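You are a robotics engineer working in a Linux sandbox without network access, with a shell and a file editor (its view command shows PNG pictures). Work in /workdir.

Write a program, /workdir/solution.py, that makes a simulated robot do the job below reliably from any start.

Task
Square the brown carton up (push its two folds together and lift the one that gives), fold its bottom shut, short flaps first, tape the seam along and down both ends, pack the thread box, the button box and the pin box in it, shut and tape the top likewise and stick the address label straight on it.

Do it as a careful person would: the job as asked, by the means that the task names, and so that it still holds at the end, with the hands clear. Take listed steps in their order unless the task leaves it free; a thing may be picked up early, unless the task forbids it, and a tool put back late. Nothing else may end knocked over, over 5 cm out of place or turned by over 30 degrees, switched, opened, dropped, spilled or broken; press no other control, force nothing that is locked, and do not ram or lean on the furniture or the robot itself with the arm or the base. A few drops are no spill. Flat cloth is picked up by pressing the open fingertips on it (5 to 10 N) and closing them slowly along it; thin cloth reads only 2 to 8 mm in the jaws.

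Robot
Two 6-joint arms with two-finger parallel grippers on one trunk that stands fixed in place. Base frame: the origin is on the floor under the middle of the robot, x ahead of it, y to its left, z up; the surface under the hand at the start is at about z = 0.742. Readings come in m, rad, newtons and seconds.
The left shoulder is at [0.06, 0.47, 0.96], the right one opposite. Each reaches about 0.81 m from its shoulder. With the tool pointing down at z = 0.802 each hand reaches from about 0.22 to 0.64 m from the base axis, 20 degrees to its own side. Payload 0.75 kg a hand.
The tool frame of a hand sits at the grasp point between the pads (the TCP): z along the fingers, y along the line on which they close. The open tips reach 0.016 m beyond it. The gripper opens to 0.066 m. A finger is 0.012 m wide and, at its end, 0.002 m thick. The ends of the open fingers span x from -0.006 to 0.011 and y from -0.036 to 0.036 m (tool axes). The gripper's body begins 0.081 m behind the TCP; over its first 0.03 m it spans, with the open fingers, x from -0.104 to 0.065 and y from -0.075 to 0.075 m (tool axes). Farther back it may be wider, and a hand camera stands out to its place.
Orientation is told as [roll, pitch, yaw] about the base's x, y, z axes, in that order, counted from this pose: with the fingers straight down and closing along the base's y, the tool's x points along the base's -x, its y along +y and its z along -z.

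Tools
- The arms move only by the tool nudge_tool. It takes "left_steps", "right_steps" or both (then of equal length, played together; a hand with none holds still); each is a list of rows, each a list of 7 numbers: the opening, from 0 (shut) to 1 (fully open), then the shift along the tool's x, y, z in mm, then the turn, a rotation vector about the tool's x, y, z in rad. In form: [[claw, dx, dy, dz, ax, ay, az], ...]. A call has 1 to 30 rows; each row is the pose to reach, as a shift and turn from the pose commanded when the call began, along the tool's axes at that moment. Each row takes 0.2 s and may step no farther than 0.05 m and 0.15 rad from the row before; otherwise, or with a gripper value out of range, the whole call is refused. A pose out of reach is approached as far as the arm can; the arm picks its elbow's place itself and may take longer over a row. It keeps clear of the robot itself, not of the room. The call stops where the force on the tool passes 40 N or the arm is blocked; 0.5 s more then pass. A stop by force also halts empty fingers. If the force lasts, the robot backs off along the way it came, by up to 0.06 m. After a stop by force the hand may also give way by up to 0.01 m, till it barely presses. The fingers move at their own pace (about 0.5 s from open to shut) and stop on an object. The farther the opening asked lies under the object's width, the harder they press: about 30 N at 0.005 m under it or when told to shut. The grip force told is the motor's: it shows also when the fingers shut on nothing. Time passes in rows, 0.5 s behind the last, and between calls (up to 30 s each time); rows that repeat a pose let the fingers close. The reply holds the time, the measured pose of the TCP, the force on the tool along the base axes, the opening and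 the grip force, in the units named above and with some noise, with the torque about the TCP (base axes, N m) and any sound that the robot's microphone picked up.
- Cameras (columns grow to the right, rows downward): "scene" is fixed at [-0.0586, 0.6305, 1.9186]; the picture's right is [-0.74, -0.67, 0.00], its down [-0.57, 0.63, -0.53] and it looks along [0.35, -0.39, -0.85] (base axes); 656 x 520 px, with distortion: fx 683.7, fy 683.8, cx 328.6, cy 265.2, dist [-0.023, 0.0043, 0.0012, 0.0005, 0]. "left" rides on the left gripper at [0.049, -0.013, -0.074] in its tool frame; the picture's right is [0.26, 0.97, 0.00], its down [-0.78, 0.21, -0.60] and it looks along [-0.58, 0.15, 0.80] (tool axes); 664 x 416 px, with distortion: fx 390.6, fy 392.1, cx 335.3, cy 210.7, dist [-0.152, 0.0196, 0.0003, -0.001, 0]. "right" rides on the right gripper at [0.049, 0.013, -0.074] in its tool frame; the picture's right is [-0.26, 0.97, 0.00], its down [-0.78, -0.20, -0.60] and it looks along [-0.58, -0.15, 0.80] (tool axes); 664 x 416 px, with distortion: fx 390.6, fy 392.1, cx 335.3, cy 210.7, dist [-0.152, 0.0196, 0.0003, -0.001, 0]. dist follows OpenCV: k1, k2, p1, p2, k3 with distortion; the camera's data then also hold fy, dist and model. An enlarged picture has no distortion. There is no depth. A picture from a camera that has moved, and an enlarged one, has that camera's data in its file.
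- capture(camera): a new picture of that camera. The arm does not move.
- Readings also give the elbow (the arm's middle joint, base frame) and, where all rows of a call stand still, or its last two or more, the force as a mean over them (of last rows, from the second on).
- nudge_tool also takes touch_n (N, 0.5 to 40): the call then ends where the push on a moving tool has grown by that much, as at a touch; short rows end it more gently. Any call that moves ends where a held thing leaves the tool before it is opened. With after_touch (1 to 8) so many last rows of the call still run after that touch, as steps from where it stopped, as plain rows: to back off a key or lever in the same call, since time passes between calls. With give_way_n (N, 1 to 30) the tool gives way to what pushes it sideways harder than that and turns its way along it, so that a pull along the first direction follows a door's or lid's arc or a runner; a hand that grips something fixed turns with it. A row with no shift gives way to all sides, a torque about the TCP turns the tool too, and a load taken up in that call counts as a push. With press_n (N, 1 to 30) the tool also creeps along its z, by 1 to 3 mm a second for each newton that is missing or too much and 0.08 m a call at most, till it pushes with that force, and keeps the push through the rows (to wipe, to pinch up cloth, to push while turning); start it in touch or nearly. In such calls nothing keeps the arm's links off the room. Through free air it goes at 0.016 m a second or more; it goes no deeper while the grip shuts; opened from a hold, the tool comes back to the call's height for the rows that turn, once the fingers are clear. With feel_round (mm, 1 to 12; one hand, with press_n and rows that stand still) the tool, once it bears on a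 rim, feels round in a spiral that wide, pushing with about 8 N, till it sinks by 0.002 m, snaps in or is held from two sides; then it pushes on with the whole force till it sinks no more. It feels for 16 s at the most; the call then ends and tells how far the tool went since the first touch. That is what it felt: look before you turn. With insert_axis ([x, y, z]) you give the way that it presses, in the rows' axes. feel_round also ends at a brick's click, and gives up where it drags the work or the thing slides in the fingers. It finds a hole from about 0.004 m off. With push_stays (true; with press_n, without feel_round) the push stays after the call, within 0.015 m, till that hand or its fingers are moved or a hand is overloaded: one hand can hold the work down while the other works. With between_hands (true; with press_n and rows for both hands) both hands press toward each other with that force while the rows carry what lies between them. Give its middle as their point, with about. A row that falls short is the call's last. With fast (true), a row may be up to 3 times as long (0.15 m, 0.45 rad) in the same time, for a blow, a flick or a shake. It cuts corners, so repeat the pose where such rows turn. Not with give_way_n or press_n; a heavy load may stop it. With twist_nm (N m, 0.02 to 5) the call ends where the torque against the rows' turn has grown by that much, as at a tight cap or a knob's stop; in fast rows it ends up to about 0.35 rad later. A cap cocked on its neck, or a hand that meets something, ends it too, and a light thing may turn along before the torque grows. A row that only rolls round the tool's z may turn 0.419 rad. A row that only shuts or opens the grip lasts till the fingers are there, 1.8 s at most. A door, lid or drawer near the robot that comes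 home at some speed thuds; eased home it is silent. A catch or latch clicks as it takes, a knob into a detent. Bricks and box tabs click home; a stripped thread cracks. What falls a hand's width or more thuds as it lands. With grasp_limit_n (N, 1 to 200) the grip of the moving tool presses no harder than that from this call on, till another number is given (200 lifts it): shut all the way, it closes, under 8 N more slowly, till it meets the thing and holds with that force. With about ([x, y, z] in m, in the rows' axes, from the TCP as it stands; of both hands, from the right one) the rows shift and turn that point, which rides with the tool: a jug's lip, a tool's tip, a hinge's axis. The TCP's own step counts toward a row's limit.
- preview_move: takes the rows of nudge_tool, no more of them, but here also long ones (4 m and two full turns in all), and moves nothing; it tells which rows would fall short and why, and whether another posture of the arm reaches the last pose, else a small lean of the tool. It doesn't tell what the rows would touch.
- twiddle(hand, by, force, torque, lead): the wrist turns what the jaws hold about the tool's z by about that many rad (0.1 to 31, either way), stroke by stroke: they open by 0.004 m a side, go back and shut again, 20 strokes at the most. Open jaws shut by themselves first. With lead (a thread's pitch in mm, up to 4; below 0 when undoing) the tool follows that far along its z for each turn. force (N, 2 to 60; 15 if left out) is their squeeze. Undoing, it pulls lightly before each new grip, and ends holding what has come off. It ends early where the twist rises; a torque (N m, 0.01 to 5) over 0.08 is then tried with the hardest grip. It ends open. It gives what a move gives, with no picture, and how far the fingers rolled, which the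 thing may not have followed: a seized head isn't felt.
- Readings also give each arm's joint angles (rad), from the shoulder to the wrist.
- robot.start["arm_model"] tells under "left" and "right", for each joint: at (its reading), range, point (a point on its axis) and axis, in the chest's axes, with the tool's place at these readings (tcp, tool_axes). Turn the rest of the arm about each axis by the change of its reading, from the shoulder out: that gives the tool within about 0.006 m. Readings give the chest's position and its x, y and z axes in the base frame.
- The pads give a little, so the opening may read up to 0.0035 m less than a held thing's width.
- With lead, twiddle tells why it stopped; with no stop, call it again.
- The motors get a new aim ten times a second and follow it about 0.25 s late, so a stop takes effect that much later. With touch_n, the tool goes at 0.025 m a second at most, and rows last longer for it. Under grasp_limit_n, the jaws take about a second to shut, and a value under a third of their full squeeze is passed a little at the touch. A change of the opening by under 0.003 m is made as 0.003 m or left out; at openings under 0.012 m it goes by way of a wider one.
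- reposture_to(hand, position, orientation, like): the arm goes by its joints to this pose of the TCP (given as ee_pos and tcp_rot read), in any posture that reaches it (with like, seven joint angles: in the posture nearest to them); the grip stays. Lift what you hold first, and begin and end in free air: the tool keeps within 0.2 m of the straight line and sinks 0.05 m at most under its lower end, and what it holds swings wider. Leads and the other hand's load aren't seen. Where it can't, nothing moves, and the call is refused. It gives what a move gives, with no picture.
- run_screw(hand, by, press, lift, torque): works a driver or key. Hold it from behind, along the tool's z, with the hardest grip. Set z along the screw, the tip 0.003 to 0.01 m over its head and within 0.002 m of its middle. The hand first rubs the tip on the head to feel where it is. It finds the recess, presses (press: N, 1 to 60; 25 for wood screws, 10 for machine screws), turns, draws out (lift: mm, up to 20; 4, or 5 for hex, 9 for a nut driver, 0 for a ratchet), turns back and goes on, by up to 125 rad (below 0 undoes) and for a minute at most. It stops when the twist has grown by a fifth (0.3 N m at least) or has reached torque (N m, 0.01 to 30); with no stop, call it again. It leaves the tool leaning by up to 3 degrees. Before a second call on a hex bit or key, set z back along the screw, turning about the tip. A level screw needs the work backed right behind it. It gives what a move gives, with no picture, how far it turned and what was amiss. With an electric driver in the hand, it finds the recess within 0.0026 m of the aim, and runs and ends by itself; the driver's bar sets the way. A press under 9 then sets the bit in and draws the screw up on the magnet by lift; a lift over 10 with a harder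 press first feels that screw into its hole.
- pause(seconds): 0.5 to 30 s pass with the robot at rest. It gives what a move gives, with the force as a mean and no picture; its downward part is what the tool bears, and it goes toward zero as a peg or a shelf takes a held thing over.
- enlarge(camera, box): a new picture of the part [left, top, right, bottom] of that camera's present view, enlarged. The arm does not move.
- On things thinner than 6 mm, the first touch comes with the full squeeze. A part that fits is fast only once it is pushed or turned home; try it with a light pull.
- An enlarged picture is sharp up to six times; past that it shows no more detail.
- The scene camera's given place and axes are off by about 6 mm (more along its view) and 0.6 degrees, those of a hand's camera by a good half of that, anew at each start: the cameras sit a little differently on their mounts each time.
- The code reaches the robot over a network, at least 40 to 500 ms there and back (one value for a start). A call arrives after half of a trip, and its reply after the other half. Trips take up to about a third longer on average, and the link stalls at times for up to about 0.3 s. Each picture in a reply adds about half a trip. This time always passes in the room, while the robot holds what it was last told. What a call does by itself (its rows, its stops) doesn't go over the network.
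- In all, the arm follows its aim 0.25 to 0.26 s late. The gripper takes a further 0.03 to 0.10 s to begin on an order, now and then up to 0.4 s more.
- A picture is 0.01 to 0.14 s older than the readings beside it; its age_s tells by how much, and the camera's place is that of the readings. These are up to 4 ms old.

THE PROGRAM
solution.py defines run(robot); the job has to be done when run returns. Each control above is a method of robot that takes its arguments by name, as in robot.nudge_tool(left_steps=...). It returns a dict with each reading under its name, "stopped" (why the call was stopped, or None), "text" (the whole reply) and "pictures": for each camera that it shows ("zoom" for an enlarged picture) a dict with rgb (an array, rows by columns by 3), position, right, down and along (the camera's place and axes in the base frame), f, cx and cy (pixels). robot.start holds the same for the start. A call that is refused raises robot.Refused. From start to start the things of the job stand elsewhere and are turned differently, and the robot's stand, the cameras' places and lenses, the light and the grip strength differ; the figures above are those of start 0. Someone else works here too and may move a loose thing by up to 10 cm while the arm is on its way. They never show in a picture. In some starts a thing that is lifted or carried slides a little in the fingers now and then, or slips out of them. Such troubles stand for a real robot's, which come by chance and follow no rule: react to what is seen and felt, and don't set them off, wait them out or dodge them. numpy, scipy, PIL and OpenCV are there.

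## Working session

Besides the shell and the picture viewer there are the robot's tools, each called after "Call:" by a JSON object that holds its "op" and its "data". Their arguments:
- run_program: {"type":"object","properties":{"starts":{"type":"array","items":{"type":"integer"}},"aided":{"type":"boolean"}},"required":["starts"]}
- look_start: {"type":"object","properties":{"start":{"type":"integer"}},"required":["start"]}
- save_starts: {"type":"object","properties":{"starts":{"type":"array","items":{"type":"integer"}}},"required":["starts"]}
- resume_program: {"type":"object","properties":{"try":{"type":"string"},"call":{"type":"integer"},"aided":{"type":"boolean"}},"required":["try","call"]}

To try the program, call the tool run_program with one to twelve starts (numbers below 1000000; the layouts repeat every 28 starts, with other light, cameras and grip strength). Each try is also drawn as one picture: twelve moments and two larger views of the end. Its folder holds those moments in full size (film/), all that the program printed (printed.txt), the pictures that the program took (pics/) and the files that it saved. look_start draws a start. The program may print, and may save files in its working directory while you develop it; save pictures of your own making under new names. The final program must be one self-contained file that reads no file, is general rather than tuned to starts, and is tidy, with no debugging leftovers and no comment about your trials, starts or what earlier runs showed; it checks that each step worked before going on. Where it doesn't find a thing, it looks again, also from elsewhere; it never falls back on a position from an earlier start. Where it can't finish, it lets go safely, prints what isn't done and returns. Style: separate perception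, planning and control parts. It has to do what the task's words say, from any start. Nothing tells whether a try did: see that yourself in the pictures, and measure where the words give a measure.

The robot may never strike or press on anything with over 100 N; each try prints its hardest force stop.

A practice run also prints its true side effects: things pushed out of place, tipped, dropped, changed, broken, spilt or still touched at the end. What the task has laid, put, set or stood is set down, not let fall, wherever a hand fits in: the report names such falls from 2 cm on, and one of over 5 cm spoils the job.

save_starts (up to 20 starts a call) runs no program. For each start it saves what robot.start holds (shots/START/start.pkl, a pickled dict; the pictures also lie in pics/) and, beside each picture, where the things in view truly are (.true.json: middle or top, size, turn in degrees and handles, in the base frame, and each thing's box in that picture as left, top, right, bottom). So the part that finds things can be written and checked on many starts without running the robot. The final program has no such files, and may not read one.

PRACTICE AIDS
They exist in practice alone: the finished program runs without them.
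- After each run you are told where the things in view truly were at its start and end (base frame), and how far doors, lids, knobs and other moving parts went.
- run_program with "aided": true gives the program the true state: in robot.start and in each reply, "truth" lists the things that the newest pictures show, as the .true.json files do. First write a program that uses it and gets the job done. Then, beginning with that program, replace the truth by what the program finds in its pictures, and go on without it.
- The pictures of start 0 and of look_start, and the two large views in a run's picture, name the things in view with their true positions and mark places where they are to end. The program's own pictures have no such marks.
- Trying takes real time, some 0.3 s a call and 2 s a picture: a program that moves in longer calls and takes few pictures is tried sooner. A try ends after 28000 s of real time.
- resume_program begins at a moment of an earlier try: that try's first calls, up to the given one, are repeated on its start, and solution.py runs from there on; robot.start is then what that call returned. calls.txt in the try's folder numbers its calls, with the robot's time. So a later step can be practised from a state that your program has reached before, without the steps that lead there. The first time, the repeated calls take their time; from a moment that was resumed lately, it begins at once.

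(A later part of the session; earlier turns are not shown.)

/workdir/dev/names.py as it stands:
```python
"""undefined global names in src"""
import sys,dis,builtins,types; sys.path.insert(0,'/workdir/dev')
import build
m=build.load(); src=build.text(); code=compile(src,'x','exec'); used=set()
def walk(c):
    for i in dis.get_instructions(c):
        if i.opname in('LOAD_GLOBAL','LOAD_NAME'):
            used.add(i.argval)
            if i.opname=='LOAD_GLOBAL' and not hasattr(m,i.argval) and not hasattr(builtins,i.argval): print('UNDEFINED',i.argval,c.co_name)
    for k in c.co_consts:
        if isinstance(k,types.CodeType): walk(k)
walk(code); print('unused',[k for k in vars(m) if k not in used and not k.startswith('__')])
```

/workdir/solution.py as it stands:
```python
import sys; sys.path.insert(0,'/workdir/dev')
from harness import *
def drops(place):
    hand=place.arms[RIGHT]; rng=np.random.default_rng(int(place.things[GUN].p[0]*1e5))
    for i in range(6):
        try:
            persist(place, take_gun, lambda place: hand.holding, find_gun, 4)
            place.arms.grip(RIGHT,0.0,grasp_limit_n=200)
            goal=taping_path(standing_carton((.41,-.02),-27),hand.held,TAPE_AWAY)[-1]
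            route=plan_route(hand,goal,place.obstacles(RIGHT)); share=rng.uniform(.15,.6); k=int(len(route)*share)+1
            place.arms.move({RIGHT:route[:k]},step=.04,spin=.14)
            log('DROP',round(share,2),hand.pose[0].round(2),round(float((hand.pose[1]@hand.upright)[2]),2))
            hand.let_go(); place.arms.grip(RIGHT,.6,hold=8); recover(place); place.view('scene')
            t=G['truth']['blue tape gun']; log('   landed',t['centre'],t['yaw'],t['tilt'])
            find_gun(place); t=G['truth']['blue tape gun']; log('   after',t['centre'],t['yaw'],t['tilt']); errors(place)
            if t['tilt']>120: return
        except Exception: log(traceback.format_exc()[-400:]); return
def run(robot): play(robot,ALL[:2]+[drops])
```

```bash
cd /workdir; tail -22 runs/107_start74/log.txt | cut -c1-220; echo; tail -30 runs/107_start58/log.txt | cut -c1-220; cat src/84_close.py
```

```text
[2] REFUSED reposture_to it found no way there; nothing moved
[52] CKPT 0 t=128 real=77 cpu=4
[67] recognise carton [0.43  0.079 0.745] -54 [0.89]
[67] recognise tape gun [ 0.559 -0.305  0.769] 83 [0.57]
[67] recognise label feeder [ 0.313 -0.284  0.816] 12 [0.82]
[67] recognise thread box [0.519 0.434 0.757] 28 [0.87]
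[67] recognise button box [0.381 0.286 0.756] 63 [0.97]
[67] recognise pin box [0.382 0.427 0.753] 41 [0.93]
[67] CKPT 1 t=149 real=97 cpu=8
[70] recognise tape gun [ 0.559 -0.305  0.769] 83 [0.68]
[82] gun 0.67 [  1.  -1. -18.] [-0.  5. -0.]
[82]   held right 4.7 est-true [-4. -1. -9.] [ 5.  1. -0.] true-nominal roller [ 6.  0. -9.] grasp [ 6. -0. -0.] [-5.  4.  0.]
[84] DROP 0.37 [ 0.52 -0.2   0.98] 0.57
[92]    landed [0.556, -0.159, 0.769] -166.0 172
[107] recognise tape gun [ 0.527 -0.171  0.769] 178 [0.13, 0.15, 0.15, 0.1]
[110] recognise tape gun [ 0.523 -0.166  0.769] 175 [0.14, 0.1, 0.16, 0.05]
[113] recognise tape gun [ 0.522 -0.164  0.766] -166 [0.11, 0.08, 0.14, 0.41]
[115] recognise tape gun [ 0.521 -0.163  0.766] -166 [0.36]
[115]    after [0.556, -0.159, 0.769] -166.0 172
[115]    errors  carton [  6 -12]-0 tape [-1 12]0 label [ 3 -2]-0 thread [ 7 -3]-0 button [ 6 -3]0 pin [ 7 -3]-0
[115] CKPT drops t=240 real=175 cpu=22

[64] recognise button box [0.547 0.295 0.756] 120 [0.87]
[64] recognise pin box [0.441 0.331 0.753] 34 [0.87]
[64] CKPT 1 t=158 real=103 cpu=8
[67] recognise tape gun [ 0.591 -0.334  0.769] 73 [0.75]
[78] gun 0.73 [  1.   0. -17.] [-0.  4. -0.]
[78]   held right 4.3 est-true [-1.  3.  0.] [-3.  1. -0.] true-nominal roller [  2.  -3. -17.] grasp [ 2. -3. -3.] [3. 4. 0.]
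[80] DROP 0.52 [ 0.5  -0.14  1.01] 0.4
[88]    landed [0.533, -0.081, 0.8] 172.0 92
[102] recognise tape gun [ 0.501 -0.084  0.795] 176 [0.11, 0.43, 0.16, 0.2]
[104] recognise tape gun [ 0.501 -0.085  0.795] 176 [0.46]
[107] recognise tape gun [ 0.5   -0.085  0.795] 176 [0.34]
[124] recognise tape gun [0.593 0.101 0.769] 85 [0.57, 0.14, 0.21, 0.34]
[124]    after [0.6, 0.064, 0.769] 85.0 0
[124]    errors  carton [ 0 -1]-0 tape [-3  0]0 label [-3  1]-0 thread [-3  0]-2 button [-3  0]1 pin [-4  1]-1
[124] Trying again, as the right hand cannot reach [0.61  0.01  0.837].
[132] recognise tape gun [0.592 0.102 0.769] 85 [0.73]
[132] Trying again, as the right hand cannot reach [0.609 0.011 0.837].
[134] recognise tape gun [0.592 0.102 0.769] 86 [0.78]
[134] Trying again, as the right hand cannot reach [0.611 0.012 0.837].
[136] recognise tape gun [0.592 0.102 0.769] 86 [0.78]
[136] Trying again, as the right hand cannot reach [0.611 0.012 0.837].
[136] Traceback (most recent call last):
  File "solution.py", line 7, in drops
    persist(place, take_gun, lambda place: hand.holding, find_gun, 4)
    ~~~~~~~^^^^^^^^^^^^^^^^^^^^^^^^^^^^^^^^^^^^^^^^^^^^^^^^^^^^^^^^^^
  File "/workdir/src/90_run.py", line 23, in persist
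    raise Trouble(reason)
sol.Trouble: the right hand cannot reach [0.611 0.012 0.837]

[136] CKPT drops t=306 real=224 cpu=25
def fold_flaps(place, short):
    """Folds a pair of the upper flaps farther than they are to stay, as they spring back."""
    arms, carton = place.arms, place.things[CARTON]
    paths, count, cost = folding_paths(carton, short, place.fixed())
    print("fold", cost)
    place.take_places({side: path[0] for side, path in paths.items()})
    if carton_has_moved(place):
        return
    arms.settle(*SIDES)
    arms.venture({side: path[1:count] for side, path in paths.items()}, 0.008, 0.03)
    arms.wait(15)
    arms.move({side: path[count:] for side, path in paths.items()}, step=0.02)
    pair = SHORT_FLAPS if short else LONG_FLAPS
    joints = carton.joints.copy()
    joints[list(pair)] = 85 if short else 52
    place.things[CARTON] = carton.at(joints=joints)
    inspect(place, loose=pair)


def note_gun(hand, gun):
    hand.hold(GUN, gun, GUN_BALLS)
    hand.load, hand.load_centre = GUN_MASS, hand.held.p
    hand.tool_point, hand.upright = hand.held.point(ROLLER), hand.held.R[:, 2]


def measure_gun(place, camera):
    """Finds how the gun lies in the right hand.

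    Gives by how many degrees it has swung farther than it should; NaN if it is not seen.
    """
    hand = place.arms[RIGHT]
    expected = hand.held.carried(HOME, hand.pose)
    views = [place.view(camera), place.close_view(expected.p, 0.2)]
    gun, fit = fit_held_gun(expected, hand.pose, views, list(place.things.values()))
    print("gun", round(float(fit), 2), (expected.R.T @ (gun.point(ROLLER) - expected.point(ROLLER)) * 1000).round(), np.degrees(rotvec(expected.R.T @ gun.R)).round())
    if fit < 0.3 or abs(hand.opening - HANDLE_WIDTH) > 0.006:
        return np.nan
    note_gun(hand, gun)
    return np.degrees(rotvec(HANGING_GUN.R.T @ hand.held.R)[1])


def gun_views(place):
    return [place.view(RIGHT), place.close_view(place.things[GUN].point(GUN_GRASP), 0.22)]


def reach_for_gun(place, paths):
    """Takes the right hand to the start of the easiest path; gives that, unless the gun moved."""
    path = easiest(RIGHT, paths, place.fixed(without=GUN))[0]
    place.take_places({RIGHT: path[0]})
    path = last_look(place, GUN, gun_views(place), path)
    if path and place.gun_heading is None:
        place.gun_heading = heading(place.things[GUN].R[:, 0])
    return path


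def swing_gun(place, angle):
    """Swings the gun about its roll, where it lies."""
    arms, path = place.arms, reach_for_gun(place, gun_swings(place.things[GUN], angle))
    if not path:
        return
    arms.move({RIGHT: path[0]})
    arms.settle(RIGHT)
    arms.move({RIGHT: path[1:3]}, step=0.01, hold=1)
    arms.move({RIGHT: path[3:]}, step=0.008)
    place.things[GUN] = swung(place.things[GUN], angle)
    locate(place, GUN, gun_views(place))


def find_gun(place):
    """Finds the gun again, unless it is in the hand, and lays it flat if it stands on its edge."""
    find_lost(place, [GUN])
    if GUN in place.things and abs(locate(place, GUN, gun_views(place)).R[2, 2]) < 0.5:
        path = reach_for_gun(place, gun_pushes(place.things[GUN]))
        if path:
            place.arms.move({RIGHT: path}, step=0.008)
            del place.things[GUN]
            find_lost(place, [GUN])


def take_gun(place):
    """Grips the gun by its handle; lifted, it swings down until it bears on the palm."""
    arms, hand, gun = place.arms, place.arms[RIGHT], place.things[GUN]
    if gun.R[2, 2] < 0.5:
        raise Trouble("the gun does not lie on its plate")
    angle = plan_gun_swing(gun, place.fixed(without=GUN), place.beside(GUN))
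    if angle:
        swing_gun(place, angle)
        return
    path = reach_for_gun(place, gun_grasps(gun))
    if not path:
        return
    goal, gun = path[1].by(place.grasp_rise * Z), place.things[GUN]
    arms.move({RIGHT: goal.by(0.025 * Z)})
    arms.settle(RIGHT)
    arms.move({RIGHT: goal}, step=0.01)
    arms.grip(RIGHT, 0.0, hold=6, grasp_limit_n=SWINGING_GRIPS[0])
    if abs(hand.opening - HANDLE_WIDTH) > 0.006:
        raise Trouble("the fingers missed the handle of the gun")
    lift = gun_lift(goal, gun, place.fixed(without=GUN))
    if place.gun_home is None:
        place.gun_lift, place.gun_home = lift, gun
    del place.things[GUN]
    hand.hold(GUN, HANGING_GUN.carried(HOME, hand.pose), GUN_BALLS)
    arms.move({RIGHT: lift[1]}, step=0.008, restarts=2)
    hand.load, hand.load_centre = GUN_MASS, vec(0.05, 0, 0.03)
    arms.move({RIGHT: lift[2:]}, step=0.005, restarts=2)
    for grip in SWINGING_GRIPS:
        arms.grip(RIGHT, 0.0, hold=4, grasp_limit_n=grip)
        swing = measure_gun(place, RIGHT)
        if not swing < -9:
            break
    if abs(swing) > 9:
        put_gun(place)
    else:
        note_gun(hand, HANGING_GUN.carried(HOME, hand.pose))


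def put_gun(place):
    """Lays the gun down where it was taken from; it swings back as its roller meets the table."""
    arms, hand = place.arms, place.arms[RIGHT]
    home, down, low, high = place.gun_lift
    place.travel(RIGHT, high)
    hand.tool_point = None
    arms.move({RIGHT: low}, step=0.01, restarts=2)
    arms.move({RIGHT: down}, step=0.005, restarts=2)
    hand.load = 0.0
    arms.move({RIGHT: home}, step=0.008, restarts=2)
    hand.let_go()
    place.things[GUN], place.gun_home = place.gun_home, None
    arms.grip(RIGHT, 0.6)
    arms.shift(RIGHT, 0.08 * Z)
    locate(place, GUN, gun_views(place))


def bear_down(place, path, force):
    """Brings the left hand down along a path to the top of the carton, and keeps it pressed."""
    arms, goal = place.arms, path[-1]
    arms.settle(LEFT)
    arms.move({LEFT: [goal.by(0.025 * Z), goal.by(push=-5 * Z), goal.by(push=-force * Z)]},
              step=0.01)
    print("bear", (arms[LEFT].pose[0] - goal.p).round(4))
    if abs(arms[LEFT].pose[0][2] - goal.p[2]) > 0.008:
        raise Trouble("the left hand did not come to rest on the shut flaps")


def lift_off(place):
    """Lifts the left hand off the carton, drawing its tips back first as they may have sunk in."""
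    aim = place.arms[LEFT].aim
    back, share = unit(-aim.R[:, 2] * vec(1, 1, 0)), norm(aim.push) / 16
    place.arms.move({LEFT: [aim.by(by * back, push=share * (pull * back - down * Z))
                            for by, pull, down in EASING_OFF]}, step=0.002, hold=1)
    place.arms.shift(LEFT, 0.06 * Z)


def shove_within_reach(place, costs):
    """Presses on the shut carton and slides it, if the next step is too hard where it stands."""
    for _ in range(3):
        carton = place.things[CARTON]
        shift = plan_shove(carton, costs, place.fixed(boxes=True), place.fixed(without=GUN),
                           place.things["mat"])
        print("shove", shift)
        if shift is None:
            return
        hold = easiest(LEFT, seam_holds(carton), place.fixed())[0]
        place.rest(RIGHT, around(carton.top, 0.15))
        place.travel(LEFT, hold[0])
        if not carton_has_moved(place):
            bear_down(place, hold, 10)
            place.arms.move({LEFT: [hold[1].by(shift, push=force * unit(shift) - 10 * Z)
                                    for force in (4, 0)]}, step=0.005)
            lift_off(place)
            place.things[CARTON] = carton.at(carton.p + shift)
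            inspect(place)


def roll(place, stages, hold=0):
    """Takes the gun through stages of the taping; gives the sounds that it made."""
    arms, heard = place.arms, len(place.arms.sounds)
    arms.move({RIGHT: taping_path(place.things[CARTON], arms[RIGHT].held, stages)},
              step=0.006, spin=0.05, hold=hold, restarts=1)
    return arms.sounds[heard:]


def start_strip(place):
    """Rolls tape up the far end and on to the long flaps, which the left hand holds shut."""
    arms, hand, carton = place.arms, place.arms[RIGHT], place.things[CARTON]
    arms.grip(RIGHT, 0.0, grasp_limit_n=200)
    hold = easiest(LEFT, seam_holds(carton), place.fixed())[0]
    place.take_places({LEFT: hold[0], RIGHT: taping_path(carton, hand.held, TAPE_NEAR)[0]})
    if carton_has_moved(place):
        return False
    bear_down(place, hold, 16)
    place.things[CARTON] = place.things[CARTON].with_joints(UPPER, 90, 90, 90, 90)
    if not abs(measure_gun(place, LEFT)) < 14:
        raise Trouble("the gun is not in the hand as it should be")
    too_deep = (hand.held.point(ROLLER) - HANGING_GUN.point(ROLLER)) @ HANGING_GUN.R[:, 2]
    place.grasp_rise = min(place.grasp_rise + 0.4 * max(too_deep, 0), 0.005)
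    roll(place, TAPE_NEAR[1:])
    arms.settle(RIGHT, tolerance=0.003)
    roll(place, TAPE_UP, hold=2)
    for stages in (TAPE_OVER, TAPE_IN):
        roll(place, stages)
        arms.settle(RIGHT, tolerance=0.004)
    roll(place, TAPE_ON)
    return True


def run_strip(place):
    lift_off(place)
    hold = easiest(LEFT, side_holds(place.things[CARTON]), place.fixed())[0]
    place.travel(LEFT, hold[0])
    bear_down(place, hold, 16)
    roll(place, TAPE_ALONG)


def press_on_end(place):
    """Presses the roller on the near end somewhat harder than the tape needs to unwind.

    Pressed there, the gun turns in the fingers and prises them open. Gives the force, and how
    much lower the roller then is than the hand's pose tells.
    """
    hand, carton = place.arms[RIGHT], place.things[CARTON]
    along, above, rise, _, down = TAPE_PRESS[0]
    opening, sunk, heard = hand.opening, 0.004, []
    for force in END_PRESSES:
        unwinding = "rip" in heard
        heard += roll(place, [(along, above + 0.85 * sunk, rise, force, down)])
        beyond = (hand.point() - carton.top) @ carton.u + ROLLER_AT_END
        sunk = 0.004 + 1.1 * max(beyond, 0)
        if force >= 5 and unwinding or force >= 8 and hand.opening - opening > 0.003:
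            break
    return force, sunk


def end_strip(place):
    """Rolls the tape down the near end, and tilts the gun until its teeth cut it."""
    roll(place, TAPE_OFF)
    place.arms.settle(RIGHT, tolerance=0.004)
    force, sunk = press_on_end(place)
    along, _, rise, _, down = TAPE_PRESS[0]
    roll(place, [(along, sunk - TAPE_TAIL, rise, force, down)])
    for rise in (44, 52, 60, 68):
        if "snap" in roll(place, [(along, sunk - TAPE_TAIL, rise, min(force, 7), 0)]):
            break
    roll(place, TAPE_AWAY[:2])
    lift_off(place)
    place.rest(LEFT, around(place.things[CARTON].top, 0.15))
    roll(place, TAPE_AWAY[2:])


def tape_is_on(place):
    """Looks at the seam and both ends of the carton."""
    carton = place.things[CARTON]
    views = [place.look(side, carton.top + 0.09 * out, 0.06, -out - 1.2 * Z, 0.22)
             for side, out in zip(SIDES, (-carton.u, carton.u))]
    for side in SIDES:
        place.rest(side, around(carton.top, 0.15))
    views.insert(0, place.close_view(carton.centre, 0.2))
    if not track(place, views):
        views += inspect(place)
    marks = tape_marks(place.things[CARTON], views)
    print("tape", marks.round(2))
    return not (marks < 0.08).any()
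```

```bash
cd /workdir; cat src/90_run.py; wc src/*.py; cat dev/D; cat dev/build.py
```

```text
def recover(place):
    for side in SIDES:
        place.withdraw(side)


def persist(place, step, done, look_again, tries=6):
    """Repeats a step until it is seen to be done."""
    reason, troubled = "it did not work", False
    for _ in range(tries):
        try:
            if troubled:
                recover(place)
                look_again(place)
                if done(place):
                    return
            troubled = False
            step(place)
            if done(place):
                return
        except FAILURES as trouble:
            reason, troubled = trouble, True
            print(f"Trying again, as {trouble}.")
    raise Trouble(reason)


def look_for_carton(place):
    """Finds the carton again, flat or opened to any angle, and with its flaps as they are."""
    carton = place.things[CARTON]
    if carton.R[2, 2] > 0.5:
        covered = carton.joints[list(LONG_FLAPS)].min() > 30
        flaps = LONG_FLAPS if covered else LONG_FLAPS + SHORT_FLAPS
        spot_carton(place, place.carton_before)
        inspect(place, flaps if carton.is_rigid else (0, *flaps), place.carton_before)
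    elif carton.corner_angle > 50:
        spot_carton(place)
        inspect(place, loose=(0,))
    else:
        find_lost(place, BOX_SIZES)
        place.things[CARTON] = carton.with_joints(0, max(carton.corner_angle, 8))
        inspect(place, loose=(0,))


def square_carton(place):
    rises = itertools.cycle(TIP_RISES)

    def step(place):
        if place.things[CARTON].corner_angle < 12:
            lay_out(place)
        square_up(place, dict(zip(SIDES, next(rises))))

    persist(place, step, lambda place: place.things[CARTON].corner_angle > 78, look_for_carton, 9)


def stand_carton(place):
    def step(place):
        if place.things[CARTON].corner_angle < 65:
            square_carton(place)
        stand_up(place)

    persist(place, step, lambda place: place.things[CARTON].R[2, 2] > 0.9, look_for_carton)


def bring_to_closing_place(place):
    """Draws the carton to where the hands can shut and tape it, unless they can where it is."""
    carton = place.things[CARTON]
    if place.closing_spot and apart(carton, place.closing_spot) < 0.008:
        return
    target, leeways = closing_place(place, carton.is_rigid), itertools.count(0.5, 0.4)

    def cost(carton):
        costs = (top_costs if carton.is_rigid else bottom_costs)(carton, place.fixed(without=GUN))
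        return standing_cost(carton, place.fixed(boxes=True), place.things["mat"]) + sum(costs)

    def is_there(place):
        carton = place.things[CARTON]
        print("closing place", carton.centre.round(3), round(heading(carton.u)), target.centre.round(3), round(heading(target.u)), round(cost(carton), 2), round(cost(target), 2))
        return apart(carton, target) < 0.012 or cost(carton) < cost(target) + next(leeways)

    if not is_there(place):
        persist(place, lambda place: draw_along(place, target), is_there, look_for_carton)
    place.closing_spot = place.things[CARTON]


def shut_flaps(place):
    for short, pair, angle in ((True, SHORT_FLAPS, 74), (False, LONG_FLAPS, 36)):
        def step(place):
            if place.things[CARTON].joints[UPPER + BACK] < 15:
                bring_to_closing_place(place)
            fold_flaps(place, short)

        persist(place, step, lambda place: place.things[CARTON].joints[list(pair)].min() > angle,
                look_for_carton)


def tape_up(place):
    hand = place.arms[RIGHT]

    def return_gun(place):
        if hand.holding:
            persist(place, put_gun, lambda place: not hand.holding, find_gun)

    def step(place):
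        if not hand.holding:
            shove_within_reach(place, taping_costs)
            persist(place, take_gun, lambda place: hand.holding, find_gun, 8)
        if start_strip(place):
            run_strip(place)
            end_strip(place)
            return_gun(place)

    def look_again(place):
        return_gun(place)
        find_gun(place)
        look_for_carton(place)

    persist(place, step, lambda place: not hand.holding and tape_is_on(place), look_again, 5)


def turn_carton_over(place):
    persist(place, turn_over, lambda place: place.things[CARTON].is_rigid, look_for_carton)


def pack_boxes(place):
    for name in PACKING:
        persist(place, lambda place: pack(place, name), lambda place: is_packed(place, name),
                inspect)


def stick_label(place):
    def step(place):
        shove_within_reach(place, labelling_costs)
        if not place.arms[RIGHT].holding:
            take_label(place)
        if place.arms[RIGHT].holding:
            lay_label(place)

    persist(place, step, lambda place: LABEL in place.things, inspect)
    if not label_is_on(place):
        raise Trouble("the label does not lie straight on the carton")


def tidy_up(place):
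    """Swings the gun back to how it lay, as far as there is room, and takes the hands away."""
    def swing(place):
        gun = place.things[GUN]
        lack = wrap(place.gun_heading - heading(gun.R[:, 0]))
        return plan_swing_back(gun, lack, place.fixed(without=GUN), place.beside(GUN))

    if place.things[GUN].R[2, 2] > 0.5 and abs(swing(place)) > 15:
        persist(place, lambda place: swing_gun(place, swing(place)),
                lambda place: abs(swing(place)) < 15, lambda place: locate(place, GUN, scan(place)))
    for side in SIDES:
        place.rest(side, around(place.things[CARTON].top, 0.15))


def give_up(place):
    """Backs off and sets down what the hands hold."""
    recover(place)
    try:
        if place.arms[LEFT].holding:
            set_box_down(place, footprint(place.things[CARTON]))
        if place.arms[RIGHT].holding == GUN:
            put_gun(place)
        if place.arms[RIGHT].holding == LABEL:
            place.travel(RIGHT, next(label_grasps(place.things[FEEDER]))[0]._replace(grip=0.0))
            place.arms.grip(RIGHT, 1.0)
    except FAILURES as trouble:
        print(f"A hand still holds something, as {trouble}.")


STEPS = ((calibrate, "finding the mat"), (survey, "finding the things"),
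         (square_carton, "squaring the carton up"), (stand_carton, "standing it up"),
         (shut_flaps, "shutting its bottom"), (tape_up, "taping its bottom"),
         (turn_carton_over, "turning it over"), (pack_boxes, "packing the boxes"),
         (bring_to_closing_place, "turning it round"), (shut_flaps, "shutting its top"),
         (tape_up, "taping its top"), (stick_label, "sticking the label on"),
         (tidy_up, "tidying up"))


def run(robot):
    place = Workplace(robot)
    for index, (step, _) in enumerate(STEPS):
        try:
            step(place)
        except FAILURES as trouble:
            give_up(place)
            left = ", ".join(name for _, name in STEPS[index:])
            print(f"Stopped, as {trouble}. Not done: {left}.")
            return
    print("The carton is packed, taped and labelled.")
   134    489   3577 src/10_geometry.py
   136    891   6630 src/20_arm.py
   433   2536  21944 src/30_vision.py
   319   1957  14865 src/35_shapes.py
   104    537   4798 src/40_calibration.py
   205   1197   9852 src/50_planning.py
   239   1564  11776 src/55_paths.py
   438   2885  20581 src/56_paths2.py
   296   1458  13165 src/60_control.py
   107    535   5194 src/70_workplace.py
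   131    632   5578 src/80_survey.py
   238   1124  11195 src/82_square.py
   263   1158  10904 src/84_close.py
   144    606   6513 src/86_pack.py
   190    614   6944 src/90_run.py
  3377  18183 153516 total
#!/bin/bash
export OMP_NUM_THREADS=1; cd /workdir; python3 dev/dry.py $(seq 0 2 27) > /tmp/d1 2>&1 &  python3 dev/dry.py $(seq 1 2 27) > /tmp/d2 2>&1; wait; cat /tmp/d1 /tmp/d2 | cut -c1-${1:-300} | grep -v 's {}$' | head -40
"""concatenates src/*.py; 'load()' execs them with true file names; the final text has no dev prints"""
import glob,types,sys,re
def files(): return sorted(glob.glob('/workdir/src/*.py'))
def text(): return '\n\n\n'.join(open(f).read().strip('\n') for f in files())+'\n'
def final(): return re.sub(r'^ +print\("[a-z ]+", .*\n','',text(),flags=re.M)
def load(name='sol'):
    m=types.ModuleType(name); sys.modules[name]=m
    for f in files(): exec(compile(open(f).read(),f,'exec'),m.__dict__)
    return m
if __name__=='__main__': open('/workdir/solution.py','w').write(final())
```

```bash
cd /workdir; python3 dev/names.py; timeout 570 dev/D
```

```text
unused ['run']
2 329 calls 18s {'roll arms': -7}
4 323 calls 23s {'roll arms': -7}
8 339 calls 32s {'roll arms': -7}
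24 355 calls 45s {'roll arms': -7}
15 329 calls 16s {'roll arms': -7}
19 336 calls 20s {'put_gun r poster': -5}
21 350 calls 33s {'roll arms': -7}
25 341 calls 27s {'roll arms': -7}
```

```bash
cd /workdir; cat dev/sol_full.py; cp dev/sol_full.py solution.py
```

```text
import sys; sys.path.insert(0,'/workdir/dev')
from harness import *
def run(robot): full(robot)
```

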